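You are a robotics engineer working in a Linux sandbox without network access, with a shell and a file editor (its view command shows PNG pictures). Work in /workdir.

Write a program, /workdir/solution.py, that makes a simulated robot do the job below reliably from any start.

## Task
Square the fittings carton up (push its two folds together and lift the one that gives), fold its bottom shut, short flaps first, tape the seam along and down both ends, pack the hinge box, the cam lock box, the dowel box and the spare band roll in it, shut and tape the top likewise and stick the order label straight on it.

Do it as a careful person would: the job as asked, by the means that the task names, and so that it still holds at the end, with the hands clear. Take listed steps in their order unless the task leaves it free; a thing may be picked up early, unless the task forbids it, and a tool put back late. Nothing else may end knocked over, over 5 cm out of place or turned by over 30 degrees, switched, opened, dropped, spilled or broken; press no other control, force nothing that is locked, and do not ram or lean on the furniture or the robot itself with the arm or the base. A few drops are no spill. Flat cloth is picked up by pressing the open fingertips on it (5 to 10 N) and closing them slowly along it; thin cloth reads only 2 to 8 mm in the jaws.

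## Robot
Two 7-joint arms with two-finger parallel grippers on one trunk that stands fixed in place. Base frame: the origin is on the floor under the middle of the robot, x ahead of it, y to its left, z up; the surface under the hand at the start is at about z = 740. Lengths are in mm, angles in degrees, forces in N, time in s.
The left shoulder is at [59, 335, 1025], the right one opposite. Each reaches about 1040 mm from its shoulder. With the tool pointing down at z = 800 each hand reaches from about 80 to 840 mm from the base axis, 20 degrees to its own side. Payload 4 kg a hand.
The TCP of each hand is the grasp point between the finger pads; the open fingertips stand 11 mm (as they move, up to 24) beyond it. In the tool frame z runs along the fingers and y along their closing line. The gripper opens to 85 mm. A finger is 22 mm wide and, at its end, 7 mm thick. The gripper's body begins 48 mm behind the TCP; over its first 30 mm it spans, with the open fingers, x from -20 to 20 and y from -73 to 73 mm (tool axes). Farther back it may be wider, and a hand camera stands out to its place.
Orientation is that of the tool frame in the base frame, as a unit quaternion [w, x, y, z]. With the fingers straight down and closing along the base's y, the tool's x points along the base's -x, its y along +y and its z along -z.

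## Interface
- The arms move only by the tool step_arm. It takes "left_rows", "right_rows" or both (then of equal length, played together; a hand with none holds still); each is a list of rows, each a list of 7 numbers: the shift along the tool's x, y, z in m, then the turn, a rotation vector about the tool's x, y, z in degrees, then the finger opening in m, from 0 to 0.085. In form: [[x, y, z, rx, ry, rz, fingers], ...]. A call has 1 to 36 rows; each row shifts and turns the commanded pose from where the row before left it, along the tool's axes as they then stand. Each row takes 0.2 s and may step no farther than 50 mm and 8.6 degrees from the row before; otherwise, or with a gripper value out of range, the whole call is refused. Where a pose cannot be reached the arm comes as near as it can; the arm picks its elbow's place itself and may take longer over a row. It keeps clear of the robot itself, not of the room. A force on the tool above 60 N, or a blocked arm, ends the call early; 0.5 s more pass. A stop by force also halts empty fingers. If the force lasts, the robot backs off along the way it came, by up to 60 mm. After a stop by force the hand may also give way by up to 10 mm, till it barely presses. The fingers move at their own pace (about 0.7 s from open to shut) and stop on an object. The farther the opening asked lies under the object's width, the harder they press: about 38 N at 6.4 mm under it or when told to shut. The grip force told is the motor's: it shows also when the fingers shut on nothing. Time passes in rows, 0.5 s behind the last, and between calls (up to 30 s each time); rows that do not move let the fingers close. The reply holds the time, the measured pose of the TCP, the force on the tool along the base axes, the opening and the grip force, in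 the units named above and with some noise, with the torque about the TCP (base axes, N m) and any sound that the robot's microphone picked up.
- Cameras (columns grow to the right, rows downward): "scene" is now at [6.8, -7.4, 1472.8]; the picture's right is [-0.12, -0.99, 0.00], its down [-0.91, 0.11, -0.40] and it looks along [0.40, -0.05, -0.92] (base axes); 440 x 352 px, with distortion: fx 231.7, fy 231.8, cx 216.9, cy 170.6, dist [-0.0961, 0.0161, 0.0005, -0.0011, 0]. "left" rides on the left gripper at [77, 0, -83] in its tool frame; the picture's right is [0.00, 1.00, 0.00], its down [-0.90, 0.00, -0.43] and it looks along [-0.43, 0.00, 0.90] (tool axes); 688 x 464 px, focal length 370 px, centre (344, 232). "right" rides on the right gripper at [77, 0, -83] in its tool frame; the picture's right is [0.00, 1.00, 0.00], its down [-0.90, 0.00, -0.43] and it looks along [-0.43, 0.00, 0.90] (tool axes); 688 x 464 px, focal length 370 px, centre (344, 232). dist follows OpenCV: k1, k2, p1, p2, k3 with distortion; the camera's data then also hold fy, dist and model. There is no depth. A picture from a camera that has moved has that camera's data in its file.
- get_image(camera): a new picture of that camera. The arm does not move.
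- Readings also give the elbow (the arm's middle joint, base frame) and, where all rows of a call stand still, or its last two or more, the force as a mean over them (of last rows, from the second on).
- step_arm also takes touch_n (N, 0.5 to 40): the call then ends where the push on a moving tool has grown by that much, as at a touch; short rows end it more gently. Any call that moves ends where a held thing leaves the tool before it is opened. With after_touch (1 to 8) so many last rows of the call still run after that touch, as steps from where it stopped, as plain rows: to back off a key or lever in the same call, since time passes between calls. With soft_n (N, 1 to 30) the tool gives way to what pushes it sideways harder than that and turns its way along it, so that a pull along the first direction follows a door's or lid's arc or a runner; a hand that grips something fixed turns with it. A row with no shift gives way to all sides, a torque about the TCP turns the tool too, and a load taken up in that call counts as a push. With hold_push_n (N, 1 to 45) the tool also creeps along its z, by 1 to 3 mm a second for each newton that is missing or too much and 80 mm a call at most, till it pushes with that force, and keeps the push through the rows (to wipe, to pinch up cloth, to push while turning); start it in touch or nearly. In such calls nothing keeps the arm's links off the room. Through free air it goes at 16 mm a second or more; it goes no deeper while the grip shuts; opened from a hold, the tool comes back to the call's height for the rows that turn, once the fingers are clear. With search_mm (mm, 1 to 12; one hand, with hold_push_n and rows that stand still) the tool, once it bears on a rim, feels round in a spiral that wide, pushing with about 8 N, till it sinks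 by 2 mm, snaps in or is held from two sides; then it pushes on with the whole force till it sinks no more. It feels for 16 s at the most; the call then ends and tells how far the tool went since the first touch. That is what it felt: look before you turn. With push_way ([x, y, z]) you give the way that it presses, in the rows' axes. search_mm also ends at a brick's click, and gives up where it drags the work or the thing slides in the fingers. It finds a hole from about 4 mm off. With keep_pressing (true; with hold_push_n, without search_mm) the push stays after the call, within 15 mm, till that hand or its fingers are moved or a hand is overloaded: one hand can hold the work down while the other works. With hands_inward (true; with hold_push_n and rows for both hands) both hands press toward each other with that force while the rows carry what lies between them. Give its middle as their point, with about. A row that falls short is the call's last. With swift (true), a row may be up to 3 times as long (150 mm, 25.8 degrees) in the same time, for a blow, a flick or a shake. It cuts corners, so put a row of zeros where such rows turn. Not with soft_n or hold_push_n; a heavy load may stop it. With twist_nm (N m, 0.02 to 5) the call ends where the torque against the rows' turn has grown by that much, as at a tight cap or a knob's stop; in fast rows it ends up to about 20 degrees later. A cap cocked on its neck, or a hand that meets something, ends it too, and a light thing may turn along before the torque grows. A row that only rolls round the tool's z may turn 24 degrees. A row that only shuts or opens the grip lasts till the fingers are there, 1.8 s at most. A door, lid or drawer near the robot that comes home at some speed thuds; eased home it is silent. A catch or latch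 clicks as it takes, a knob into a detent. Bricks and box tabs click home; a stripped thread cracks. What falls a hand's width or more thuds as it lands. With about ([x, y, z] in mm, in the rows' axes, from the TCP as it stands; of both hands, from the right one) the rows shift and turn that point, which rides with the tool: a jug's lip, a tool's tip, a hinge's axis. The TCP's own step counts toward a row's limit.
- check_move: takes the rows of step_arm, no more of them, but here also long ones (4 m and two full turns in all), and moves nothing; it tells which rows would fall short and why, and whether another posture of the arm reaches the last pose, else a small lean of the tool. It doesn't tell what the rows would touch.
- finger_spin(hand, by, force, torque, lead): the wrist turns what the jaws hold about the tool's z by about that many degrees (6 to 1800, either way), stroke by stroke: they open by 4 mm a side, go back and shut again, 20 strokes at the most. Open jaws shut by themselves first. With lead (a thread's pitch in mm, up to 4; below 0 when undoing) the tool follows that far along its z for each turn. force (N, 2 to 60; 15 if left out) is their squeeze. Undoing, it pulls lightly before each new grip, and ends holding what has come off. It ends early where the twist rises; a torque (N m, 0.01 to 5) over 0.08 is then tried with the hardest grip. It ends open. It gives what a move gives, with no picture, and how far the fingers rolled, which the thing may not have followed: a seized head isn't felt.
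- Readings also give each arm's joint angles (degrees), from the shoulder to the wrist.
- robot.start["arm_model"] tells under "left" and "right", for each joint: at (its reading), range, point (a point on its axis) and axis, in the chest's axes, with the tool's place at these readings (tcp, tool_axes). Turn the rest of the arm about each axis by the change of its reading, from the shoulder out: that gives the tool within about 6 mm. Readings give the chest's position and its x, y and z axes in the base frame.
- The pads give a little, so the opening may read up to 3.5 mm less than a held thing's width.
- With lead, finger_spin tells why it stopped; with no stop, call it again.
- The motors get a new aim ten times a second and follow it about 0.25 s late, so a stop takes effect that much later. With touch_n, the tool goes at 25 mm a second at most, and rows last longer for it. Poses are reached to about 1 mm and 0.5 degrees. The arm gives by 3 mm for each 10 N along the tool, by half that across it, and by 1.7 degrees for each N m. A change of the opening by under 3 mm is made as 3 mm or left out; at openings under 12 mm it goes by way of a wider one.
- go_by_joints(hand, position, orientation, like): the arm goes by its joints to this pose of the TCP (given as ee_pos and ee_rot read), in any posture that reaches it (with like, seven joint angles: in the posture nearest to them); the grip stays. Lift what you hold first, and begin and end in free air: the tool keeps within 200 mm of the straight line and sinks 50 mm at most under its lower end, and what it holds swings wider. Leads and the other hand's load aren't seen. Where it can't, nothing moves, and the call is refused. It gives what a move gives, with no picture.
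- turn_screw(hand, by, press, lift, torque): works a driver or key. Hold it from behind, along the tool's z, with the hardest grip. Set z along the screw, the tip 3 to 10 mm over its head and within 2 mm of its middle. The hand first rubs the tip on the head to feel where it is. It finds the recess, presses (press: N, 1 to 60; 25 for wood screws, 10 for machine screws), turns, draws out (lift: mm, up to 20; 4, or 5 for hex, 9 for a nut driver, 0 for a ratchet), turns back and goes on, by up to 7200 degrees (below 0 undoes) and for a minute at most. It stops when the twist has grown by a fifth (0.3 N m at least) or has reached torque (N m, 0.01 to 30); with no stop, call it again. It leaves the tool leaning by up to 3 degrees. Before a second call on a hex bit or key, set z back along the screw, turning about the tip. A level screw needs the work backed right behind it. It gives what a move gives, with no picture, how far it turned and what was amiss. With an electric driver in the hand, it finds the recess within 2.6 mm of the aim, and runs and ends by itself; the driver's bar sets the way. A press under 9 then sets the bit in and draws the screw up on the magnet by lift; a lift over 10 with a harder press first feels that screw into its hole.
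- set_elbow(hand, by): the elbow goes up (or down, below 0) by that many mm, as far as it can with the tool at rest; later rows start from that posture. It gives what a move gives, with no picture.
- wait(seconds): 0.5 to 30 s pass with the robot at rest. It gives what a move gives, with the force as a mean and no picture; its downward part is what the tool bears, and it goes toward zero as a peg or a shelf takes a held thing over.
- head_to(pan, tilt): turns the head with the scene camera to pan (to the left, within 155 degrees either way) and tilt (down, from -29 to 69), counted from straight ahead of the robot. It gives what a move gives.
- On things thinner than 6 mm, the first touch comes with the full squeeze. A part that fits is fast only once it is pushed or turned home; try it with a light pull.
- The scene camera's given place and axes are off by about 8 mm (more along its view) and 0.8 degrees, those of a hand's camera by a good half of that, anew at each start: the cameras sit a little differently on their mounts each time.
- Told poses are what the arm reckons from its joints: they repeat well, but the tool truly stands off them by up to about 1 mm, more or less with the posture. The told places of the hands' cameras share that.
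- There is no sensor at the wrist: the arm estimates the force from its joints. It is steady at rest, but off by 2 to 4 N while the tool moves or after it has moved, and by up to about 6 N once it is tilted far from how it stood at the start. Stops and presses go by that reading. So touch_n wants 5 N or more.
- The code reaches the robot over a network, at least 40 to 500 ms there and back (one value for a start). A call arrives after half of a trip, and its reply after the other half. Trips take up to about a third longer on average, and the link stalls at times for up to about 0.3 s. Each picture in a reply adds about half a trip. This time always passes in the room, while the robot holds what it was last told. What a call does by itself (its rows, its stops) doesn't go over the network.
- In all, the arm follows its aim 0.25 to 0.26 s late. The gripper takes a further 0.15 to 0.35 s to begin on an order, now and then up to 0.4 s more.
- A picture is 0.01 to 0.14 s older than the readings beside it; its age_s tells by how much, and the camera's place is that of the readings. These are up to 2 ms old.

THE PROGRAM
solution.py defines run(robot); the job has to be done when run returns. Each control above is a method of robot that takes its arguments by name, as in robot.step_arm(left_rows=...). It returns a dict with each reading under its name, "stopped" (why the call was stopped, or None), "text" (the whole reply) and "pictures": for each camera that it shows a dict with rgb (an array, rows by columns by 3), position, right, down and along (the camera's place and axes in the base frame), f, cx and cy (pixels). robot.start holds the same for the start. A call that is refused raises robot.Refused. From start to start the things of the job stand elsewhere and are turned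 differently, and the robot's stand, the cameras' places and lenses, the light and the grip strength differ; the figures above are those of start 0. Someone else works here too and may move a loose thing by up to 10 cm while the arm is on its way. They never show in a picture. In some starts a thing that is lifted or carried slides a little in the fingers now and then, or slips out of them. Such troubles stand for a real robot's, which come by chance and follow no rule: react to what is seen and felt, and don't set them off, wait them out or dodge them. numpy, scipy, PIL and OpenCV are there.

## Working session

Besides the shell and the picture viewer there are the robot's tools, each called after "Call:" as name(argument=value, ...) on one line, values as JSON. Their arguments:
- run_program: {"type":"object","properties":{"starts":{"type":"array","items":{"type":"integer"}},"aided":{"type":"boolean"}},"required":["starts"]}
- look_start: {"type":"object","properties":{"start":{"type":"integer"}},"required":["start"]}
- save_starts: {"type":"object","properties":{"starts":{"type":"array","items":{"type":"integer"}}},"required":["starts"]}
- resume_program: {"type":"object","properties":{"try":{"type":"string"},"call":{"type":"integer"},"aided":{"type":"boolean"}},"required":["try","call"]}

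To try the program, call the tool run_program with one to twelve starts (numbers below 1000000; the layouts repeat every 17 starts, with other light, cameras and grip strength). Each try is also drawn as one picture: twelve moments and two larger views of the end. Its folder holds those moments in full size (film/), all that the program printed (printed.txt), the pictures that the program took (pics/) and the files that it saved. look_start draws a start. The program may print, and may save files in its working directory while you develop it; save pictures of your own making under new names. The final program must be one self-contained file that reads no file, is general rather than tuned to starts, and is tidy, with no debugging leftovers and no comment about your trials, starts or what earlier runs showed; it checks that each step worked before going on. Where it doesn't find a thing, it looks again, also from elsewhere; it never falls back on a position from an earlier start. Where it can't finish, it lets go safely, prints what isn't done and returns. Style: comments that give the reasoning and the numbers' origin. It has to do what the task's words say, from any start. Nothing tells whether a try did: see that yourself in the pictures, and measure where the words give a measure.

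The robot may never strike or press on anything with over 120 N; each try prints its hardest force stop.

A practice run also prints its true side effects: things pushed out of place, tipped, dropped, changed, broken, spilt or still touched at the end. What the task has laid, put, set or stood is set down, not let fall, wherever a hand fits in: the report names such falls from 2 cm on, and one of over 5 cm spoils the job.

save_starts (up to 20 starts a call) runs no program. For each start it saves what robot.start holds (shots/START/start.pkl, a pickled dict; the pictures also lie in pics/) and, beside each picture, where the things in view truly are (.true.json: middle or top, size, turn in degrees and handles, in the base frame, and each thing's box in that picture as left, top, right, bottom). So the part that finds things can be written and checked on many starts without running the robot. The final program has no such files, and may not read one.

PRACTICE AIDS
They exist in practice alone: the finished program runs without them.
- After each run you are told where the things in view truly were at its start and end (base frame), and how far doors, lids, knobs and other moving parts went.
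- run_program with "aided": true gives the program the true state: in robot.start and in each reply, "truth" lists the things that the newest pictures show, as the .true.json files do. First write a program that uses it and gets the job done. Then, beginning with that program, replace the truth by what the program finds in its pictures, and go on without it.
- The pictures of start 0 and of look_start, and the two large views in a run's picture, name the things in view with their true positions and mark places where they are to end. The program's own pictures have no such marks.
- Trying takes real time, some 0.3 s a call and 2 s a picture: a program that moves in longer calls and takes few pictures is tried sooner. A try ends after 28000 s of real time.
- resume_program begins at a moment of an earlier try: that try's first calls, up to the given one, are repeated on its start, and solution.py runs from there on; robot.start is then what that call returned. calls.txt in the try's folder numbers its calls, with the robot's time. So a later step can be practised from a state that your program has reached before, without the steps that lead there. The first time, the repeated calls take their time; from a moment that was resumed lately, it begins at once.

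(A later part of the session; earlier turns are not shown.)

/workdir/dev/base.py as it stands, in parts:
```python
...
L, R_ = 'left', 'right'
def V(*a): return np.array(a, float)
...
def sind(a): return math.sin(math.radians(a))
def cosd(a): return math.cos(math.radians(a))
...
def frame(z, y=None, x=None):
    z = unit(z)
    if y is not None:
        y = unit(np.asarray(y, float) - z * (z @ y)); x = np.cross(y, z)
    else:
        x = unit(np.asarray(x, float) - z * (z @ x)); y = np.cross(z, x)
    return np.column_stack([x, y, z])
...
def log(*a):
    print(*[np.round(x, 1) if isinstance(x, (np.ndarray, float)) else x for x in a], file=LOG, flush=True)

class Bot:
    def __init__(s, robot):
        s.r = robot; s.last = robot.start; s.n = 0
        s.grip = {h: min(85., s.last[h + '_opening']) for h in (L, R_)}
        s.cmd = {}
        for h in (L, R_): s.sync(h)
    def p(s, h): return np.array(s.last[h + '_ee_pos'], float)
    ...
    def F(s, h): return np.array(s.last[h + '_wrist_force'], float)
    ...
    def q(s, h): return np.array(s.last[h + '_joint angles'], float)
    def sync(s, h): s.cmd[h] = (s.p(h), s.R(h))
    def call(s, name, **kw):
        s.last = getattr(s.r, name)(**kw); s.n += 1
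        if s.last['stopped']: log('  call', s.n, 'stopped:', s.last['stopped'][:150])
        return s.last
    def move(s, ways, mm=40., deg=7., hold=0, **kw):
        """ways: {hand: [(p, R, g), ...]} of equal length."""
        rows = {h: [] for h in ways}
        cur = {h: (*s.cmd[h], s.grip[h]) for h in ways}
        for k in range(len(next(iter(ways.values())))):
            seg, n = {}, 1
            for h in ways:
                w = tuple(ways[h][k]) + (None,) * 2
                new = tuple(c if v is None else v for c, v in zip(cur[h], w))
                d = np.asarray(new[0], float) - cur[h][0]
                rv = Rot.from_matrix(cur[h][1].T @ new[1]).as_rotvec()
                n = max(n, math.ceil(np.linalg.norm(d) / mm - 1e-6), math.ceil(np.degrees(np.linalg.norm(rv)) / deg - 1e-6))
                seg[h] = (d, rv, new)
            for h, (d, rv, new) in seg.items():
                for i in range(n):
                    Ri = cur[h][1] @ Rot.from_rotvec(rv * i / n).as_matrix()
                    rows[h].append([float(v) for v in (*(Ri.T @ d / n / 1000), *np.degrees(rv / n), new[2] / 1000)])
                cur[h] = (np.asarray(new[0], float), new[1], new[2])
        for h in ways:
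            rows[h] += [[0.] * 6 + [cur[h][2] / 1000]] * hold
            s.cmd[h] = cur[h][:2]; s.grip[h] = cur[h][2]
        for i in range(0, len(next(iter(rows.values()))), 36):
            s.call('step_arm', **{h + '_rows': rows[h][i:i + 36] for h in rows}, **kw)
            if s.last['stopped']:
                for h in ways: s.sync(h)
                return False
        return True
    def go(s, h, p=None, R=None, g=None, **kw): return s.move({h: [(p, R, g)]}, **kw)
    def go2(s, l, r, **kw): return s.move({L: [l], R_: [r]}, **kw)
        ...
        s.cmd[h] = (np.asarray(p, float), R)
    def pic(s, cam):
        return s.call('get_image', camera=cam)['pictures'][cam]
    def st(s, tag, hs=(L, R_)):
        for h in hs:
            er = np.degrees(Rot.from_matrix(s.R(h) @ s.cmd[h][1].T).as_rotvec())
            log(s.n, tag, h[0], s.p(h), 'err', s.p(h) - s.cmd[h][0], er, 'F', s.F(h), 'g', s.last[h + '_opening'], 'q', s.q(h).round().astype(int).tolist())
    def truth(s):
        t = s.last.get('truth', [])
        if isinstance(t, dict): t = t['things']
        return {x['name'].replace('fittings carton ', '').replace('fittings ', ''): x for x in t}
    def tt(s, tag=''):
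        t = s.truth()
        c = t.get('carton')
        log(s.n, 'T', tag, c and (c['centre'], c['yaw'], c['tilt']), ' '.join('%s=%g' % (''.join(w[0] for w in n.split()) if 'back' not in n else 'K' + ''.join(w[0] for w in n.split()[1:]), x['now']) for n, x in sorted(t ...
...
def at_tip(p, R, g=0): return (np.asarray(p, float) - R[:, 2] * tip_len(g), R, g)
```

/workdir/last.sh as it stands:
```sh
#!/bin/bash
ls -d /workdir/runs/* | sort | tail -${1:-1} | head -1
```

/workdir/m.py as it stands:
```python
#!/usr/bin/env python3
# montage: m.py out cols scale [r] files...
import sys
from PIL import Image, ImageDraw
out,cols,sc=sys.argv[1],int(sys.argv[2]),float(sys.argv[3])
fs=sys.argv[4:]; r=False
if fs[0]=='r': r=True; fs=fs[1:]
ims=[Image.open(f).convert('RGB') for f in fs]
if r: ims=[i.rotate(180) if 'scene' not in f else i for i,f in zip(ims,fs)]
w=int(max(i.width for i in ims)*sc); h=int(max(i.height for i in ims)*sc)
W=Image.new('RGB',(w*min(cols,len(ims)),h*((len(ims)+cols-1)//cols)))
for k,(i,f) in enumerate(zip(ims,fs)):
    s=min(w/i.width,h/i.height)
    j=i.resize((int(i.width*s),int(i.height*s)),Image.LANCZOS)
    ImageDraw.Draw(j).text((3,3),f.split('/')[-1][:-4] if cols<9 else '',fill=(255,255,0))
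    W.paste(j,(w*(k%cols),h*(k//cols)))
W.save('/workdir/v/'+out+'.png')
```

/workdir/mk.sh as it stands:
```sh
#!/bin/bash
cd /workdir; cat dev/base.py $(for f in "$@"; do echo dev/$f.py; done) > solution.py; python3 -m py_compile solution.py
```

View /workdir/v/a.png

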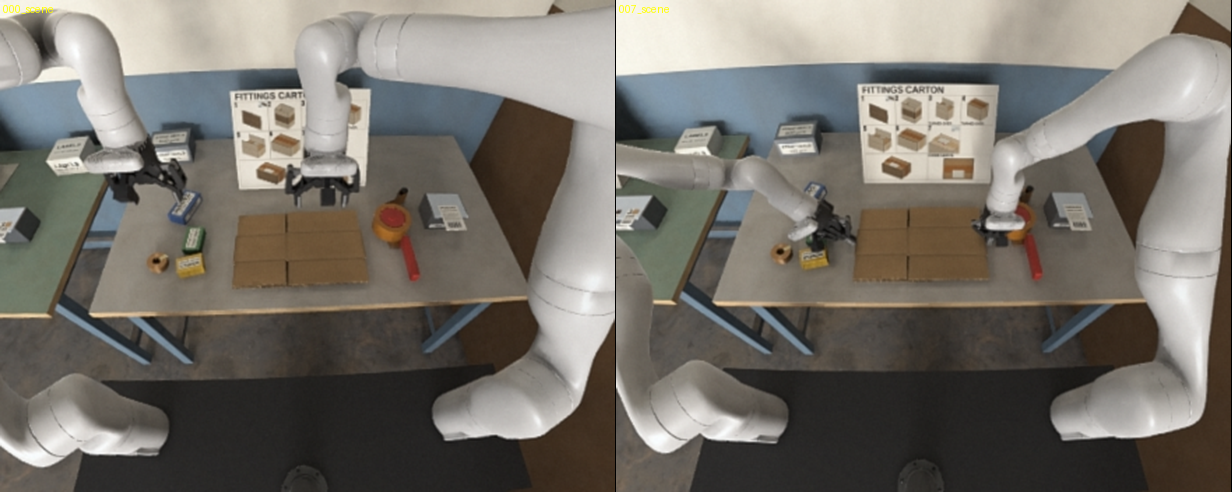

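```bash
cd /workdir; python3 - <<'E'
s=open('dev/base.py').read()
s=s.replace("s.last = getattr(s.r, name)(**kw); s.n += 1","s.last = {**s.last, **getattr(s.r, name)(**kw)}; s.n += 1")
s=s.replace("for h in ways: s.sync(h)","for h in (L, R_): s.sync(h)")
s=s.replace("""    def pic(s, cam):""","""    def pic(s, cam):
        s.last['stopped'] = None""")
open('dev/base.py','w').write(s)
E
./mk.sh e1
```

```text
(no output)
```

Call:
run_program(starts=[5], aided=true)

```text
start 5: the program ran to its end; ended at 38 s after 22 calls; force stops 0; side effects: pk carton left is still touched; picture: runs/006_start5/film.png
truly, at the start (base frame, mm): fittings carton middle [515.0, 65.0, 742.0], turned -90.0 degrees; hinge box middle [670.0, 341.0, 757.0], turned -20.0 degrees; fittings carton inside top [473.0, 65.0, 818.0], turned -90.0 degrees; cam lock box middle [541.0, 293.0, 755.0], turned 177.0 degrees; dowel box middle [457.0, 289.0, 756.0], turned 104.0 degrees; spare band roll middle [473.0, 387.0, 751.0], turned -56.0 degrees; order label middle [552.0, -450.0, 815.0], turned -90.0 degrees; fittings carton back bottom flap middle [429.0, -85.0, 751.0], turned to 0.0 degrees (shut 90.0, open 0.0); fittings carton back wall middle [515.0, -85.0, 751.0], turned to 178.0 degrees (shut 90.0, open 0.0); fittings carton front bottom flap middle [429.0, 65.0, 742.0], turned to 0.0 degrees (shut 90.0, open 0.0); fittings carton back top flap middle [601.0, -85.0, 751.0], turned to 0.0 degrees (shut 90.0, open 0.0); fittings carton left bottom flap middle [433.0, 100.0, 748.0], turned to 0.0 degrees (shut 90.0, open 0.0); fittings carton left wall middle [515.0, 100.0, 748.0], turned to 2.0 degrees (shut 90.0, open 0.0); fittings carton front top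 flap middle [601.0, 65.0, 742.0], turned to 0.0 degrees (shut 90.0, open 0.0); fittings carton left top flap middle [597.0, 100.0, 748.0], turned to 0.0 degrees (shut 90.0, open 0.0); red tape gun middle [538.0, -295.0, 769.0], turned 0.0 degrees
truly, at the end (base frame, mm): fittings carton middle [515.0, 70.0, 742.0], turned -90.0 degrees; hinge box middle [670.0, 341.0, 757.0], turned -20.0 degrees; fittings carton inside top [473.0, 70.0, 818.0], turned -90.0 degrees; cam lock box middle [541.0, 293.0, 755.0], turned 177.0 degrees; dowel box middle [457.0, 289.0, 756.0], turned 104.0 degrees; spare band roll middle [473.0, 387.0, 751.0], turned -56.0 degrees; order label middle [552.0, -450.0, 815.0], turned -90.0 degrees; fittings carton left wall middle [515.0, 105.0, 748.0], turned to 2.0 degrees (shut 90.0, open 0.0); fittings carton left top flap middle [598.0, 105.0, 748.0], turned to 0.0 degrees (shut 90.0, open 0.0); fittings carton left bottom flap middle [433.0, 105.0, 748.0], turned to 0.0 degrees (shut 90.0, open 0.0); fittings carton back wall middle [515.0, -80.0, 751.0], turned to 178.0 degrees (shut 90.0, open 0.0); fittings carton front top flap middle [602.0, 70.0, 742.0], turned to 0.0 degrees (shut 90.0, open 0.0); fittings carton front bottom flap middle [429.0, 70.0, 742.0], turned to 0.0 degrees (shut 90.0, open 0.0); fittings carton back bottom flap middle [429.0, -80.0, 751.0], turned to 0.0 degrees (shut 90.0, open 0.0); fittings carton back top flap middle [602.0, -80.0, 751.0], turned to 0.0 degrees (shut 90.0, open 0.0); red tape gun middle [538.0, -295.0, 769.0], turned 0.0 degrees
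truly, parts that move: fittings carton back bottom flap turns from 90 (shut) to 0 (open) degrees: 0 at the start, 0 to 0 on the way, 0 at the end; fittings carton back wall turns from 90 (shut) to 0 (open) degrees: 178 at the start, 178 to 178 on the way, 178 at the end; fittings carton front bottom flap turns from 90 (shut) to 0 (open) degrees: 0 at the start, 0 to 0 on the way, 0 at the end; fittings carton back top flap turns from 90 (shut) to 0 (open) degrees: 0 at the start, 0 to 0 on the way, 0 at the end; fittings carton left bottom flap turns from 90 (shut) to 0 (open) degrees: 0 at the start, 0 to 0 on the way, 0 at the end; fittings carton left wall turns from 90 (shut) to 0 (open) degrees: 2 at the start, 2 to 2 on the way, 2 at the end; fittings carton front top flap turns from 90 (shut) to 0 (open) degrees: 0 at the start, 0 to 0 on the way, 0 at the end; fittings carton left top flap turns from 90 (shut) to 0 (open) degrees: 0 at the start, 0 to 0 on the way, 0 at the end
```

```bash
cd /workdir; D=$(./last.sh); cut -c1-130 $D/log.txt | tail -n +9; ./m.py a 3 1.4 $(ls $D/pics/*scene.png | tail -6)
```

```text
5 touch r [ 515.1 -201.7  765.9] err [0. 0. 0.] [0. 0. 0.] F [0.4 0.7 0.2] g 0.0 q [6, 45, -14, 100, 18, 37, 149]
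5 T  ([515.0, 70.0, 742.0], -90.0, 0) Kbf=0 Ktf=0 Kw=178 fbf=0 ftf=0 lbf=0 ltf=0 lw=2
6 T  ([515.0, 70.0, 742.0], -90.0, 0) Kbf=0 Ktf=0 Kw=178 fbf=0 ftf=0 lbf=0 ltf=0 lw=2
7 press l [515.6 196.  764.7] err [-0.3  0.2 -0.1] [0. 0. 0.] F [0.3 0.1 0.1] g 0.0 q [-39, 68, -58, 103, 32, 34, 157]
7 press r [ 515.6 -201.3  765.7] err [ 0.5 -1.6 -0.2] [0.3 0.  0.5] F [ 0.  -2.8  2.1] g 0.0 q [6, 45, -15, 100, 17, 37, 149]
7 T  ([515.0, 71.0, 742.0], -90.0, 0) Kbf=0 Ktf=0 Kw=178 fbf=0 ftf=0 lbf=0 ltf=0 lw=2
8 arc5 l [515.6 195.2 764.7] err [-0.3 -0.6 -0.1] [-0.  -0.  -0.1] F [ 0.6 -1.   0.5] g 0.0 q [-39, 68, -58, 103, 32, 34, 157]
8 arc5 r [ 515.  -198.2  773.2] err [-0.1  1.  -0.5] [0.5 0.  0.6] F [0.4 0.1 0.8] g 0.0 q [6, 44, -15, 100, 17, 38, 149]
8 T  ([515.0, 70.0, 742.0], -90.0, 0) Kbf=0 Ktf=0 Kw=178 fbf=0 ftf=0 lbf=0 ltf=0 lw=2
9 arc10 l [515.6 195.5 764.4] err [-0.3 -0.3 -0.4] [0. 0. 0.] F [ 0.8 -1.5 -0.2] g 0.0 q [-39, 68, -58, 103, 32, 34, 157]
9 arc10 r [ 515.2 -198.3  786.6] err [ 0.1 -0.8 -0.1] [0.6 0.  0.5] F [0.2 0.1 0.5] g 0.0 q [6, 43, -16, 100, 17, 40, 150]
9 T  ([515.0, 70.0, 742.0], -90.0, 0) Kbf=0 Ktf=0 Kw=178 fbf=0 ftf=0 lbf=0 ltf=0 lw=2
10 arc20 l [515.7 195.5 764.4] err [-0.2 -0.3 -0.4] [0. 0. 0.] F [ 0.6 -1.5  0. ] g 0.0 q [-39, 68, -58, 103, 32, 34, 157]
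10 arc20 r [ 514.7 -190.5  808.6] err [-0.4  0.2 -0.1] [0.6 0.  0.5] F [-0.2 -0.6 -0.4] g 0.0 q [6, 41, -17, 99, 16, 43, 150]
10 T  ([515.0, 70.0, 742.0], -90.0, 0) Kbf=0 Ktf=0 Kw=178 fbf=0 ftf=0 lbf=0 ltf=0 lw=2
11 T  ([515.0, 70.0, 742.0], -90.0, 0) Kbf=0 Ktf=0 Kw=178 fbf=0 ftf=0 lbf=0 ltf=0 lw=2
12 arc30 l [515.7 195.5 764.4] err [-0.2 -0.3 -0.4] [0. 0. 0.] F [ 0.7 -1.6 -0.2] g 0.0 q [-39, 68, -58, 103, 32, 34, 157]
12 arc30 r [ 515.1 -180.2  830.7] err [ 0.  -0.5 -0.1] [0.5 0.  0.5] F [-0.4 -0.4 -0.4] g 0.0 q [6, 39, -18, 97, 15, 47, 149]
12 T  ([515.0, 70.0, 742.0], -90.0, 0) Kbf=0 Ktf=0 Kw=178 fbf=0 ftf=0 lbf=0 ltf=0 lw=2
13 arc45 l [515.7 195.5 764.4] err [-0.2 -0.3 -0.4] [0. 0. 0.] F [ 0.7 -1.6 -0.2] g 0.0 q [-39, 68, -58, 103, 32, 34, 157]
13 arc45 r [ 514.7 -157.   859.6] err [-0.4 -1.1 -0.1] [ 0.6 -0.1  0.5] F [-0.1  0.2  0.1] g 0.0 q [8, 37, -19, 94, 14, 52, 147]
13 T  ([515.0, 70.0, 742.0], -90.0, 0) Kbf=0 Ktf=0 Kw=178 fbf=0 ftf=0 lbf=0 ltf=0 lw=2
14 arc60 l [515.7 195.5 764.4] err [-0.2 -0.3 -0.4] [0. 0. 0.] F [ 0.8 -1.6 -0.2] g 0.0 q [-39, 68, -58, 103, 32, 34, 157]
14 arc60 r [ 514.6 -126.   882.2] err [-0.5 -1.2  0.4] [0.5 0.  0.5] F [-0.6 -0.5 -0.2] g 0.0 q [12, 36, -20, 90, 14, 56, 145]
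14 T  ([515.0, 70.0, 742.0], -90.0, 0) Kbf=0 Ktf=0 Kw=178 fbf=0 ftf=0 lbf=0 ltf=0 lw=2
15 T  ([515.0, 70.0, 742.0], -90.0, 0) Kbf=0 Ktf=0 Kw=178 fbf=0 ftf=0 lbf=0 ltf=0 lw=2
16 arc75 l [515.7 195.4 764.4] err [-0.2 -0.4 -0.4] [0. 0. 0.] F [ 0.7 -1.7 -0.3] g 0.0 q [-39, 68, -58, 103, 32, 34, 157]
16 arc75 r [515.1 -89.5 895.8] err [ 0.  -0.9  0. ] [0.5 0.  0.5] F [-0.2  0.   0.1] g 0.0 q [16, 37, -19, 85, 13, 60, 142]
16 T  ([515.0, 70.0, 742.0], -90.0, 0) Kbf=0 Ktf=0 Kw=178 fbf=0 ftf=0 lbf=0 ltf=0 lw=2
17 arc90 l [515.7 195.5 764.4] err [-0.2 -0.3 -0.4] [0. 0. 0.] F [ 0.9 -1.6 -0.2] g 0.0 q [-39, 68, -58, 103, 32, 34, 157]
17 arc90 r [514.9 -50.8 900.2] err [-0.2 -1.  -0.3] [0.5 0.  0.5] F [0.8 1.  0.5] g 0.0 q [21, 39, -19, 80, 13, 63, 139]
17 T  ([515.0, 70.0, 742.0], -90.0, 0) Kbf=0 Ktf=0 Kw=178 fbf=0 ftf=0 lbf=0 ltf=0 lw=2
18 T  ([515.0, 70.0, 742.0], -90.0, 0) Kbf=0 Ktf=0 Kw=178 fbf=0 ftf=0 lbf=0 ltf=0 lw=2
19 off l [515.7 195.5 764.4] err [-0.2 -0.3 -0.4] [0. 0. 0.] F [ 0.8 -1.4 -0.2] g 0.0 q [-39, 68, -58, 103, 32, 34, 157]
19 off r [ 514.4 -111.   900.1] err [-0.7 -1.2 -0.4] [0.6 0.  0.5] F [-0.6  0.6  0.3] g 0.0 q [14, 36, -20, 87, 13, 59, 144]
20 T  ([515.0, 70.0, 742.0], -90.0, 0) Kbf=0 Ktf=0 Kw=178 fbf=0 ftf=0 lbf=0 ltf=0 lw=2
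22 T  ([515.0, 70.0, 742.0], -90.0, 0) Kbf=0 Ktf=0 Kw=178 fbf=0 ftf=0 lbf=0 ltf=0 lw=2
[{'name': 'fittings carton', 'centre': [515.0, 70.0, 742.0], 'size': [220.0, 96.0, 4.0], 'yaw': -90.0, 'tilt': 0, 'foot_top_z': [7
```

View /workdir/v/a.png

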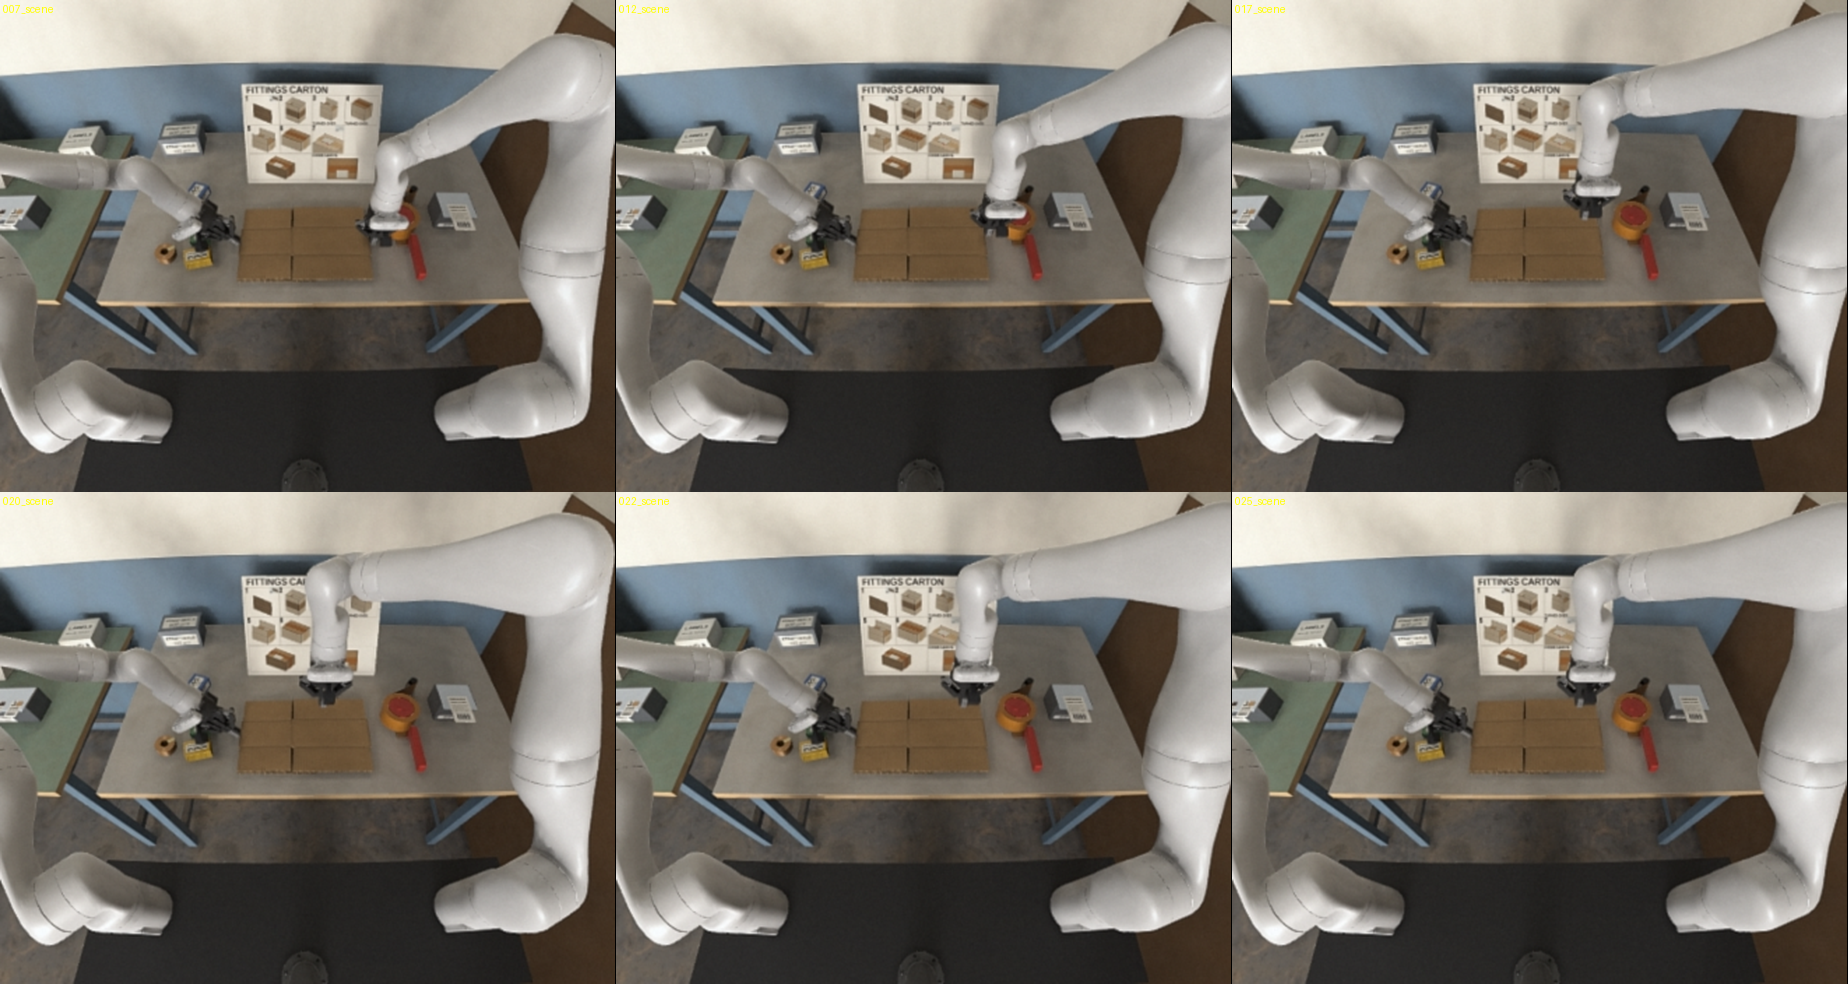

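```bash
cd /workdir; python3 - <<'E'
s=open('dev/base.py').read()
a=s.index("    def st(s, tag"); b=s.index("    def truth(s)")
s=s[:a]+'''    def st(s, tag, hs=(L, R_), q=False):
        f = lambda v, d=0: '[' + ' '.join('%.*f' % (d, x) for x in v) + ']'
        log(s.n, tag, *['%s%s e%s F%s%s' % (h[0], f(s.p(h)), f(s.p(h) - s.cmd[h][0]), f(s.F(h)), ' q' + f(s.q(h)) if q else '') for h in hs], '|', s.ts())
'''+s[b:]
a=s.index("    def tt(s, tag"); b=s.index("CAMP = ")
s=s[:a]+'''    def ts(s):
        t = s.truth()
        c = t.get('carton')
        o = '%d,%d,%d y%d t%d ' % (*c['centre'], c['yaw'], c['tilt']) if c else ''
        g = lambda n: '%d' % t[n]['now'] if n in t else '.'
        o += 'W ' + ' '.join(g(w + ' wall') for w in ('left', 'right', 'back'))
        for e in ('bottom', 'top'):
            o += ' ' + e[0].upper() + ' ' + ' '.join(g('%s %s flap' % (w, e)) for w in ('left', 'right', 'front', 'back'))
        return o
    def tt(s, tag=''): log(s.n, 'T', tag, s.ts())
'''+s[b:]
open('dev/base.py','w').write(s)
E
cat > dev/e1.py <<'E'
def run(robot):
    b = Bot(robot)
    b.call('head_to', pan=0, tilt=55)
    c = b.truth()['carton']; C = V(*c['centre'][:2], 740); u = V(cosd(c['yaw']), sind(c['yaw']), 0); a = np.cross(Z, u)
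    RL = frame(-Z * cosd(35) + u * sind(35), y=-u)
    RR = frame(-Z * cosd(15) - u * sind(15), y=-u)
    b.go2(at_tip(C - 130 * u + 100 * Z, RL), at_tip(C + 277 * u + 100 * Z, RR))
    b.go2(at_tip(C - 130 * u + 8 * Z, RL), at_tip(C + 275 * u + 3 * Z, RR), mm=20, hold=2); b.st('down')
    b.go(L, *at_tip(C - 120 * u + 6 * Z, RL), mm=5); b.st('left in')
    b.go(R_, *at_tip(C + 255 * u + 3 * Z, RR), mm=3, touch_n=6); b.st('touch')
    p0 = b.p(R_)
    b.go(R_, p0 - 8 * u, mm=3); b.st('press')
    p0 = p0 - 8 * u
    for th in (5, 10, 20, 30, 45, 60, 75, 90):
        b.go(R_, p0 + 150 * (cosd(th) - cosd(2)) * u + 150 * (sind(th) - sind(2)) * Z * (1 if th < 20 else .93), mm=8); b.st('arc%d' % th)
        if th in (20, 60, 90): b.pic('scene')
    b.go(R_, b.cmd[R_][0] + 60 * u, mm=8); b.st('off'); b.pic('scene'); b.tt()
    b.call('wait', seconds=10); b.pic('scene'); b.tt()
E
./mk.sh e1
cat > see.sh <<'E'
#!/bin/bash
# see.sh N cols scale pattern : log + montage of last N pics
cd /workdir; D=$(./last.sh); cut -c1-200 $D/log.txt | tail -n ${TAIL:-60}; ./m.py a ${2:-3} ${3:-1.2} r $(ls $D/pics/*${4:-}.png | grep -v '/000_' | tail -${1:-6})
E
chmod +x see.sh
```

```text
(no output)
```

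Call:
run_program(starts=[5], aided=true)

```text
start 5: the program ran to its end; ended at 39 s after 21 calls; force stops 0; side effects: none; picture: runs/007_start5/film.png
truly, at the start (base frame, mm): fittings carton middle [515.0, 65.0, 742.0], turned -90.0 degrees; hinge box middle [670.0, 341.0, 757.0], turned -20.0 degrees; fittings carton inside top [473.0, 65.0, 818.0], turned -90.0 degrees; cam lock box middle [541.0, 293.0, 755.0], turned 177.0 degrees; dowel box middle [457.0, 289.0, 756.0], turned 104.0 degrees; spare band roll middle [473.0, 387.0, 751.0], turned -56.0 degrees; order label middle [552.0, -450.0, 815.0], turned -90.0 degrees; fittings carton back bottom flap middle [429.0, -85.0, 751.0], turned to 0.0 degrees (shut 90.0, open 0.0); fittings carton back wall middle [515.0, -85.0, 751.0], turned to 178.0 degrees (shut 90.0, open 0.0); fittings carton front bottom flap middle [429.0, 65.0, 742.0], turned to 0.0 degrees (shut 90.0, open 0.0); fittings carton back top flap middle [601.0, -85.0, 751.0], turned to 0.0 degrees (shut 90.0, open 0.0); fittings carton left bottom flap middle [433.0, 100.0, 748.0], turned to 0.0 degrees (shut 90.0, open 0.0); fittings carton left wall middle [515.0, 100.0, 748.0], turned to 2.0 degrees (shut 90.0, open 0.0); fittings carton front top flap middle [601.0, 65.0, 742.0], turned to 0.0 degrees (shut 90.0, open 0.0); fittings carton left top flap middle [597.0, 100.0, 748.0], turned to 0.0 degrees (shut 90.0, open 0.0); red tape gun middle [538.0, -295.0, 769.0], turned 0.0 degrees
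truly, at the end (base frame, mm): fittings carton middle [523.0, 125.0, 742.0], turned -88.0 degrees; hinge box middle [670.0, 341.0, 757.0], turned -20.0 degrees; fittings carton inside top [481.0, 124.0, 818.0], turned -88.0 degrees; cam lock box middle [541.0, 293.0, 755.0], turned 177.0 degrees; dowel box middle [457.0, 289.0, 756.0], turned 104.0 degrees; spare band roll middle [473.0, 387.0, 751.0], turned -56.0 degrees; order label middle [552.0, -450.0, 815.0], turned -90.0 degrees; fittings carton left wall middle [522.0, 161.0, 748.0], turned to 2.0 degrees (shut 90.0, open 0.0); fittings carton left top flap middle [605.0, 163.0, 748.0], turned to 0.2 degrees (shut 90.0, open 0.0); fittings carton left bottom flap middle [440.0, 158.0, 748.0], turned to 0.2 degrees (shut 90.0, open 0.0); fittings carton front top flap middle [610.0, 128.0, 742.0], turned to 0.0 degrees (shut 90.0, open 0.0); fittings carton front bottom flap middle [437.0, 123.0, 742.0], turned to 0.2 degrees (shut 90.0, open 0.0); fittings carton back wall middle [528.0, -24.0, 751.0], turned to 178.0 degrees (shut 90.0, open 0.0); fittings carton back bottom flap middle [442.0, -27.0, 751.0], turned to 0.5 degrees (shut 90.0, open 0.0); fittings carton back top flap middle [615.0, -22.0, 751.0], turned to 0.2 degrees (shut 90.0, open 0.0); red tape gun middle [540.0, -296.0, 769.0], turned 0.0 degrees
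truly, parts that move: fittings carton back bottom flap turns from 90 (shut) to 0 (open) degrees: 0 at the start, 0 to 0.5 on the way, 0.5 at the end; fittings carton back wall turns from 90 (shut) to 0 (open) degrees: 178 at the start, 178 to 178 on the way, 178 at the end; fittings carton front bottom flap turns from 90 (shut) to 0 (open) degrees: 0 at the start, 0 to 0.2 on the way, 0.2 at the end; fittings carton back top flap turns from 90 (shut) to 0 (open) degrees: 0 at the start, 0 to 0.2 on the way, 0.2 at the end; fittings carton left bottom flap turns from 90 (shut) to 0 (open) degrees: 0 at the start, 0 to 0.2 on the way, 0.2 at the end; fittings carton left wall turns from 90 (shut) to 0 (open) degrees: 2 at the start, 2 to 2.1 on the way, 2 at the end; fittings carton front top flap turns from 90 (shut) to 0 (open) degrees: 0 at the start, 0 to 0 on the way, 0 at the end; fittings carton left top flap turns from 90 (shut) to 0 (open) degrees: 0 at the start, 0 to 0.2 on the way, 0.2 at the end
```

```bash
cd /workdir; ./see.sh 5
```

```text
3 down l[515 208 766] e[-0 -0 -1] F[1 -1 1] r[514 -216 766] e[-1 0 0] F[-1 1 1] | 515,65,742 y-90 t0 W 2 . 178 B 0 . 0 0 T 0 . 0 0
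4 left in l[515 198 764] e[0 -0 -0] F[1 0 1] r[515 -216 766] e[-0 0 1] F[-1 0 1] | 515,65,742 y-90 t0 W 2 . 178 B 0 . 0 0 T 0 . 0 0
5 touch l[516 201 765] e[1 3 -0] F[1 4 0] r[515 -198 766] e[0 -2 1] F[0 -4 1] | 516,76,742 y-90 t0 W 2 . 178 B 0 . 0 0 T 0 . 0 0
6 press l[516 202 766] e[1 4 1] F[1 6 3] r[516 -195 767] e[1 -5 0] F[-0 -7 0] | 516,79,742 y-90 t0 W 2 . 178 B 0 . 0 0 T 0 . 0 0
7 arc5 l[516 202 766] e[1 4 1] F[0 7 4] r[516 -195 774] e[1 -5 0] F[-0 -8 -0] | 516,79,744 y-90 t1 W 2 . 178 B 0 . 0 0 T 0 . 0 0
8 arc10 l[516 203 766] e[2 5 1] F[0 7 3] r[516 -193 787] e[0 -5 0] F[0 -9 0] | 516,80,748 y-90 t3 W 2 . 178 B 0 . 0 0 T 0 . 0 0
9 arc20 l[517 204 767] e[2 6 2] F[0 9 6] r[516 -188 809] e[1 -7 -0] F[0 -13 1] | 516,83,754 y-90 t7 W 2 . 178 B 0 . 0 0 T 0 . 0 0
11 arc30 l[517 207 767] e[2 9 2] F[1 14 7] r[517 -181 832] e[1 -11 1] F[-0 -18 2] | 517,87,761 y-90 t10 W 2 . 178 B 0 . 0 0 T 0 . 0 0
12 arc45 l[518 207 771] e[3 9 6] F[-0 15 16] r[518 -162 861] e[2 -16 1] F[0 -24 7] | 518,100,770 y-90 t15 W 2 . 178 B 0 . 0 0 T 0 . 0 0
13 arc60 l[520 213 774] e[5 15 9] F[-1 24 22] r[521 -142 887] e[6 -26 4] F[-0 -39 12] | 520,114,778 y-90 t19 W 2 . 178 B 0 . 0 0 T 0 . 0 0
  call 15 stopped: stopped in row 5 (right hand): the arm was blocked; the commanded pose is now the measured one
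15 arc75 l[521 216 775] e[0 0 0] F[1 0 0] r[536 -128 897] e[0 0 0] F[0 -0 0] | 523,125,742 y-88 t0 W 2 . 178 B 0 . 0 0 T 0 . 0 0
16 arc90 l[522 218 776] e[1 1 1] F[0 -0 1] r[515 -39 902] e[-0 1 2] F[0 -1 0] | 523,125,742 y-88 t0 W 2 . 178 B 0 . 0 0 T 0 . 0 0
18 off l[522 218 776] e[1 1 1] F[0 -0 1] r[514 -100 903] e[-2 0 2] F[-0 0 -0] | 523,125,742 y-88 t0 W 2 . 178 B 0 . 0 0 T 0 . 0 0
19 T  523,125,742 y-88 t0 W 2 . 178 B 0 . 0 0 T 0 . 0 0
21 T  523,125,742 y-88 t0 W 2 . 178 B 0 . 0 0 T 0 . 0 0
```

View /workdir/v/a.png

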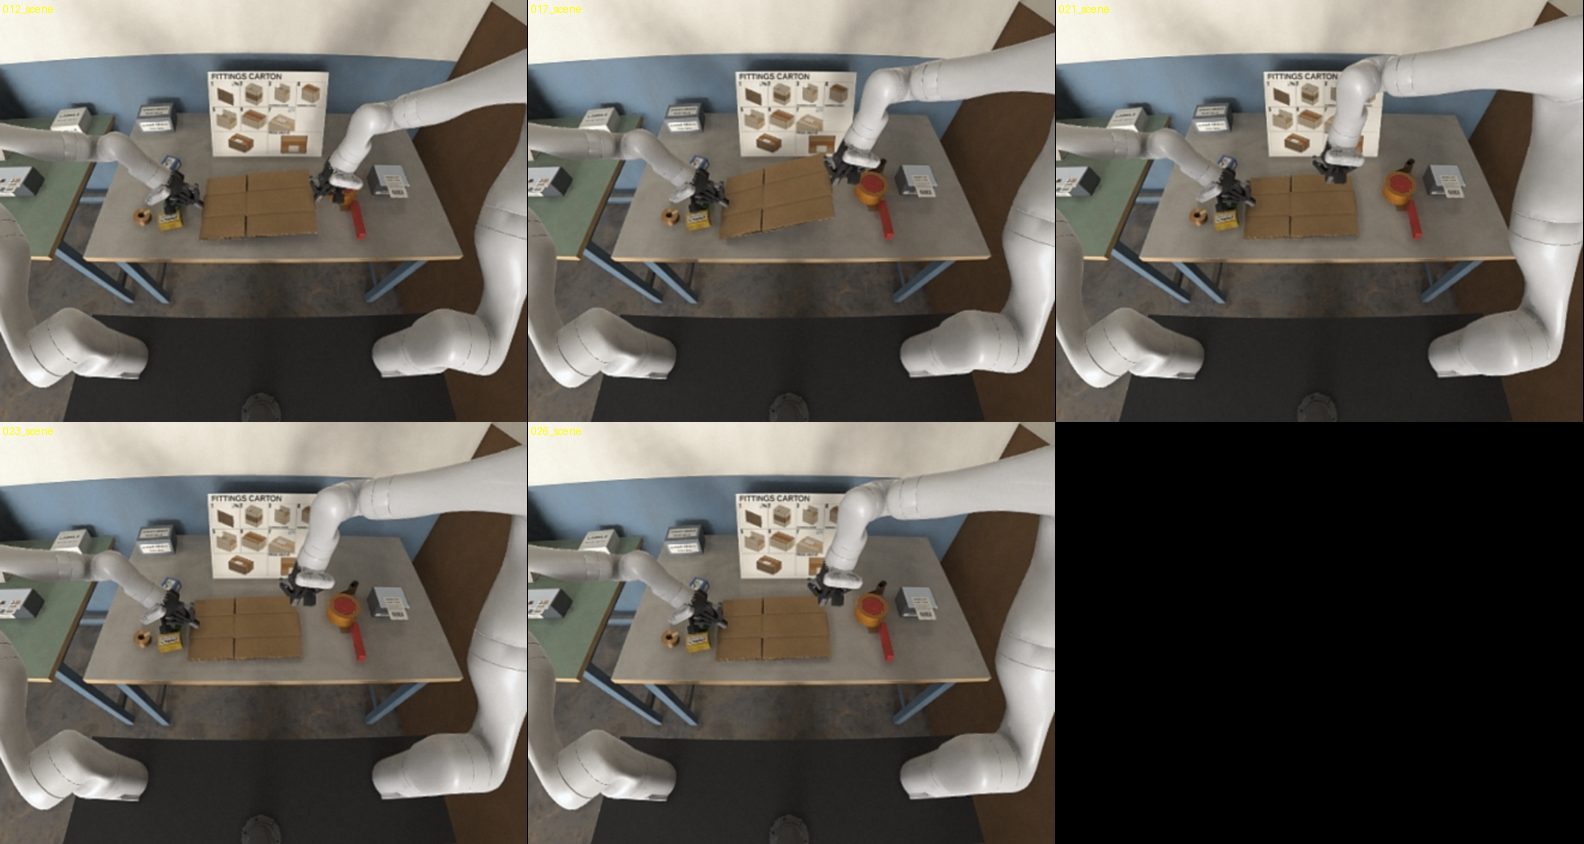

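```bash
cd /workdir; sed -i "s/g = lambda n: '%d' % t\[n\]\['now'\]/g = lambda n: ('%.1f' if abs(t[n]['now']) < 10 and 'wall' in n else '%d') % t[n]['now']/" dev/base.py
cat > dev/e1.py <<'E'
def run(robot):
    b = Bot(robot)
    b.call('head_to', pan=0, tilt=55)
    def trial(RLf, RRf, zl, zr, tag):
        c = b.truth()['carton']; C = V(*c['centre'][:2], 740); u = V(cosd(c['yaw']), sind(c['yaw']), 0); a = np.cross(Z, u)
        RL, RR = RLf(u, a), RRf(u, a)
        log(tag)
        b.go2(at_tip(C - 128 * u + 100 * Z, RL), at_tip(C + 277 * u + 100 * Z, RR))
        b.go2(at_tip(C - 128 * u + zl * Z, RL), at_tip(C + 277 * u + zr * Z, RR), mm=20, hold=2); b.st('down')
        for k in range(5):
            d = 12 if k == 0 else 5
            b.go2((b.cmd[L][0] + d * u,), (b.cmd[R_][0] - d * u,), mm=2, hold=2); b.st('sq')
            if b.truth()['left wall']['now'] > 5 or b.last['stopped']: break
        for k in range(3):
            b.go(R_, b.cmd[R_][0] + 6 * Z, mm=2); b.st('lift')
        b.pic('scene')
        b.go(R_, b.cmd[R_][0] - 18 * Z, mm=4)
        b.go2((b.p(L) - 5 * u,), (b.p(R_) + 5 * u,), mm=5, hold=2); b.st('rel')
        b.go2((b.cmd[L][0] + 100 * Z,), (b.cmd[R_][0] + 100 * Z,))
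    trial(lambda u, a: frame(-Z, y=-u), lambda u, a: frame(-Z, y=-u), 1.5, 1.5, 'vertical backs')
    trial(lambda u, a: frame(-Z * cosd(10) + u * sind(10), y=-u), lambda u, a: frame(-Z * cosd(10) - u * sind(10), y=-u), 2, 8, 'tilt10')
    trial(lambda u, a: frame(-Z, x=-u), lambda u, a: frame(-Z, x=u), 1.5, 1.5, 'vertical sides')
E
./mk.sh e1
```

```text
(no output)
```

Call:
run_program(starts=[5], aided=true)

```text
start 5: the program ran to its end; ended at 73 s after 43 calls; force stops 0; side effects: none; picture: runs/008_start5/film.png
truly, at the start (base frame, mm): fittings carton middle [515.0, 65.0, 742.0], turned -90.0 degrees; hinge box middle [670.0, 341.0, 757.0], turned -20.0 degrees; fittings carton inside top [473.0, 65.0, 818.0], turned -90.0 degrees; cam lock box middle [541.0, 293.0, 755.0], turned 177.0 degrees; dowel box middle [457.0, 289.0, 756.0], turned 104.0 degrees; spare band roll middle [473.0, 387.0, 751.0], turned -56.0 degrees; order label middle [552.0, -450.0, 815.0], turned -90.0 degrees; fittings carton back bottom flap middle [429.0, -85.0, 751.0], turned to 0.0 degrees (shut 90.0, open 0.0); fittings carton back wall middle [515.0, -85.0, 751.0], turned to 178.0 degrees (shut 90.0, open 0.0); fittings carton front bottom flap middle [429.0, 65.0, 742.0], turned to 0.0 degrees (shut 90.0, open 0.0); fittings carton back top flap middle [601.0, -85.0, 751.0], turned to 0.0 degrees (shut 90.0, open 0.0); fittings carton left bottom flap middle [433.0, 100.0, 748.0], turned to 0.0 degrees (shut 90.0, open 0.0); fittings carton left wall middle [515.0, 100.0, 748.0], turned to 2.0 degrees (shut 90.0, open 0.0); fittings carton front top flap middle [601.0, 65.0, 742.0], turned to 0.0 degrees (shut 90.0, open 0.0); fittings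 carton left top flap middle [597.0, 100.0, 748.0], turned to 0.0 degrees (shut 90.0, open 0.0); red tape gun middle [538.0, -295.0, 769.0], turned 0.0 degrees
truly, at the end (base frame, mm): fittings carton middle [517.0, 68.0, 742.0], turned -90.0 degrees; hinge box middle [670.0, 341.0, 757.0], turned -20.0 degrees; fittings carton inside top [475.0, 68.0, 818.0], turned -90.0 degrees; cam lock box middle [541.0, 293.0, 755.0], turned 177.0 degrees; dowel box middle [457.0, 289.0, 756.0], turned 104.0 degrees; spare band roll middle [473.0, 387.0, 751.0], turned -56.0 degrees; order label middle [552.0, -450.0, 815.0], turned -90.0 degrees; fittings carton left wall middle [517.0, 103.0, 748.0], turned to 2.0 degrees (shut 90.0, open 0.0); fittings carton right wall middle [517.0, -117.0, 744.0], turned to 2.0 degrees (shut 90.0, open 0.0); red tape gun middle [538.0, -295.0, 769.0], turned 0.0 degrees; fittings carton left top flap middle [600.0, 103.0, 748.0], turned to 0.0 degrees (shut 90.0, open 0.0); fittings carton back wall middle [517.0, -82.0, 751.0], turned to 178.0 degrees (shut 90.0, open 0.0); fittings carton left bottom flap middle [435.0, 103.0, 748.0], turned to 0.0 degrees (shut 90.0, open 0.0); fittings carton right top flap middle [600.0, -117.0, 744.0], turned to -0.0 degrees (shut 90.0, open 0.0); fittings carton right bottom flap middle [435.0, -117.0, 744.0], turned to -0.0 degrees (shut 90.0, open 0.0); fittings carton back top flap middle [603.0, -82.0, 751.0], turned to 0.0 degrees (shut 90.0, open 0.0)
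truly, parts that move: fittings carton back bottom flap turns from 90 (shut) to 0 (open) degrees: 0 at the start, 0 to 0 on the way, 0 at the end; fittings carton back wall turns from 90 (shut) to 0 (open) degrees: 178 at the start, 171.3 to 178 on the way, 178 at the end; fittings carton front bottom flap turns from 90 (shut) to 0 (open) degrees: 0 at the start, 0 to 0 on the way, 0 at the end; fittings carton back top flap turns from 90 (shut) to 0 (open) degrees: 0 at the start, 0 to 0 on the way, 0 at the end; fittings carton left bottom flap turns from 90 (shut) to 0 (open) degrees: 0 at the start, 0 to 0 on the way, 0 at the end; fittings carton left wall turns from 90 (shut) to 0 (open) degrees: 2 at the start, 2 to 8.7 on the way, 2 at the end; fittings carton front top flap turns from 90 (shut) to 0 (open) degrees: 0 at the start, 0 to 0 on the way, 0 at the end; fittings carton left top flap turns from 90 (shut) to 0 (open) degrees: 0 at the start, 0 to 0 on the way, 0 at the end
```

```bash
cd /workdir; ./see.sh 5 | sed 's/ B .*//'
```

```text
vertical backs
3 down l[515 193 764] e[0 -0 -1] F[1 0 2] r[515 -212 764] e[-0 -0 -0] F[0 0 1] | 515,65,742 y-90 t0 W 2.0 . 178
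4 sq l[515 186 764] e[0 5 -0] F[-1 7 2] r[515 -205 765] e[-0 -5 1] F[-1 -8 1] | 515,67,742 y-90 t0 W 2.0 . 178
5 sq l[515 186 764] e[0 10 -0] F[-1 14 3] r[515 -205 765] e[-0 -10 1] F[-1 -15 1] | 515,67,742 y-90 t0 W 2.0 . 178
6 sq l[515 186 764] e[0 15 -0] F[-2 20 4] r[515 -205 765] e[0 -15 1] F[-1 -22 2] | 516,67,742 y-90 t0 W 2.0 . 178
7 sq l[516 186 764] e[0 20 0] F[-3 27 5] r[516 -205 765] e[1 -20 1] F[-2 -28 3] | 516,67,742 y-90 t0 W 2.0 . 178
8 sq l[516 186 765] e[1 24 0] F[-3 32 8] r[516 -204 765] e[1 -24 1] F[-3 -35 6] | 516,67,742 y-90 t0 W 2.0 . 178
9 lift l[516 186 764] e[1 25 0] F[-3 32 8] r[516 -204 768] e[1 -24 -2] F[-0 -34 -0] | 516,67,743 y-90 t0 W 2.0 . 178
10 lift l[516 186 765] e[1 25 0] F[-2 32 8] r[516 -204 774] e[1 -24 -2] F[0 -34 1] | 516,67,744 y-90 t1 W 2.0 . 178
11 lift l[516 186 765] e[1 25 0] F[-2 32 8] r[516 -203 781] e[1 -23 -1] F[0 -32 2] | 516,67,746 y-90 t2 W 2.0 . 178
14 rel l[516 191 764] e[-0 -0 -0] F[1 -0 1] r[516 -208 766] e[-0 1 0] F[-0 1 1] | 516,67,742 y-90 t0 W 2.0 . 178
tilt10
17 down l[516 198 765] e[-0 -1 0] F[0 1 4] r[516 -214 770] e[0 0 -0] F[-0 0 2] | 516,67,742 y-90 t0 W 2.0 . 178
18 sq l[516 186 765] e[0 -0 -0] F[2 1 1] r[516 -201 771] e[0 1 0] F[-1 -1 0] | 516,68,742 y-90 t0 W 2.0 . 178
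19 sq l[516 186 765] e[0 4 0] F[1 6 2] r[516 -200 771] e[0 -3 0] F[-1 -6 1] | 516,68,742 y-90 t0 W 2.0 . 178
20 sq l[517 185 765] e[1 8 0] F[-0 14 5] r[516 -199 771] e[0 -7 0] F[-1 -12 2] | 517,68,742 y-90 t0 W 2.0 . 178
21 sq l[517 185 765] e[1 13 0] F[-1 19 6] r[516 -199 771] e[0 -12 1] F[-2 -19 3] | 517,68,742 y-90 t0 W 2.0 . 178
22 sq l[517 184 765] e[1 17 0] F[-0 25 7] r[517 -198 771] e[1 -16 1] F[-2 -24 3] | 517,68,742 y-90 t0 W 2.0 . 178
23 lift l[517 184 765] e[1 17 0] F[-0 26 7] r[517 -198 776] e[1 -16 -1] F[-0 -24 0] | 517,68,742 y-90 t0 W 3.7 . 176
24 lift l[517 184 765] e[1 17 0] F[-0 25 7] r[517 -198 782] e[1 -16 -1] F[-0 -23 1] | 517,68,742 y-90 t0 W 6.1 . 173
25 lift l[517 184 765] e[1 17 0] F[-0 24 7] r[517 -197 788] e[1 -15 -0] F[-1 -21 1] | 517,68,742 y-90 t0 W 8.7 . 171
28 rel l[518 189 765] e[0 0 -0] F[1 -0 1] r[517 -204 771] e[0 -0 0] F[0 1 1] | 517,68,742 y-90 t0 W 2.0 . 178
vertical sides
31 down l[514 195 812] e[-2 -1 48] F[1 0 2] r[515 -208 813] e[-2 1 48] F[-1 -0 1] | 517,68,742 y-90 t0 W 2.0 . 178
32 sq l[518 184 812] e[2 -0 48] F[1 -1 1] r[519 -196 814] e[2 1 49] F[0 0 1] | 517,68,742 y-90 t0 W 2.0 . 178
33 sq l[520 179 812] e[3 -0 48] F[0 -1 0] r[522 -192 814] e[5 0 49] F[-0 -0 0] | 517,68,742 y-90 t0 W 2.0 . 178
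34 sq l[522 174 812] e[5 -0 48] F[1 -0 0] r[523 -187 814] e[6 0 49] F[-0 0 0] | 517,68,742 y-90 t0 W 2.0 . 178
35 sq l[523 170 813] e[6 0 48] F[0 -0 0] r[525 -182 814] e[8 -0 50] F[-0 0 0] | 517,68,742 y-90 t0 W 2.0 . 178
36 sq l[525 164 813] e[8 0 48] F[0 -1 1] r[526 -177 814] e[9 0 50] F[0 0 1] | 517,68,742 y-90 t0 W 2.0 . 178
37 lift l[525 164 813] e[8 0 48] F[0 -1 1] r[526 -177 820] e[9 0 50] F[0 1 0] | 517,68,742 y-90 t0 W 2.0 . 178
38 lift l[525 164 813] e[8 0 48] F[0 -1 1] r[527 -178 826] e[10 -1 49] F[0 1 1] | 517,68,742 y-90 t0 W 2.0 . 178
39 lift l[525 164 813] e[8 0 48] F[-0 -2 1] r[526 -178 832] e[10 -0 49] F[1 0 1] | 517,68,742 y-90 t0 W 2.0 . 178
42 rel l[527 169 830] e[2 -0 17] F[1 0 2] r[528 -181 827] e[2 2 13] F[-0 0 -0] | 517,68,742 y-90 t0 W 2.0 . 178
```

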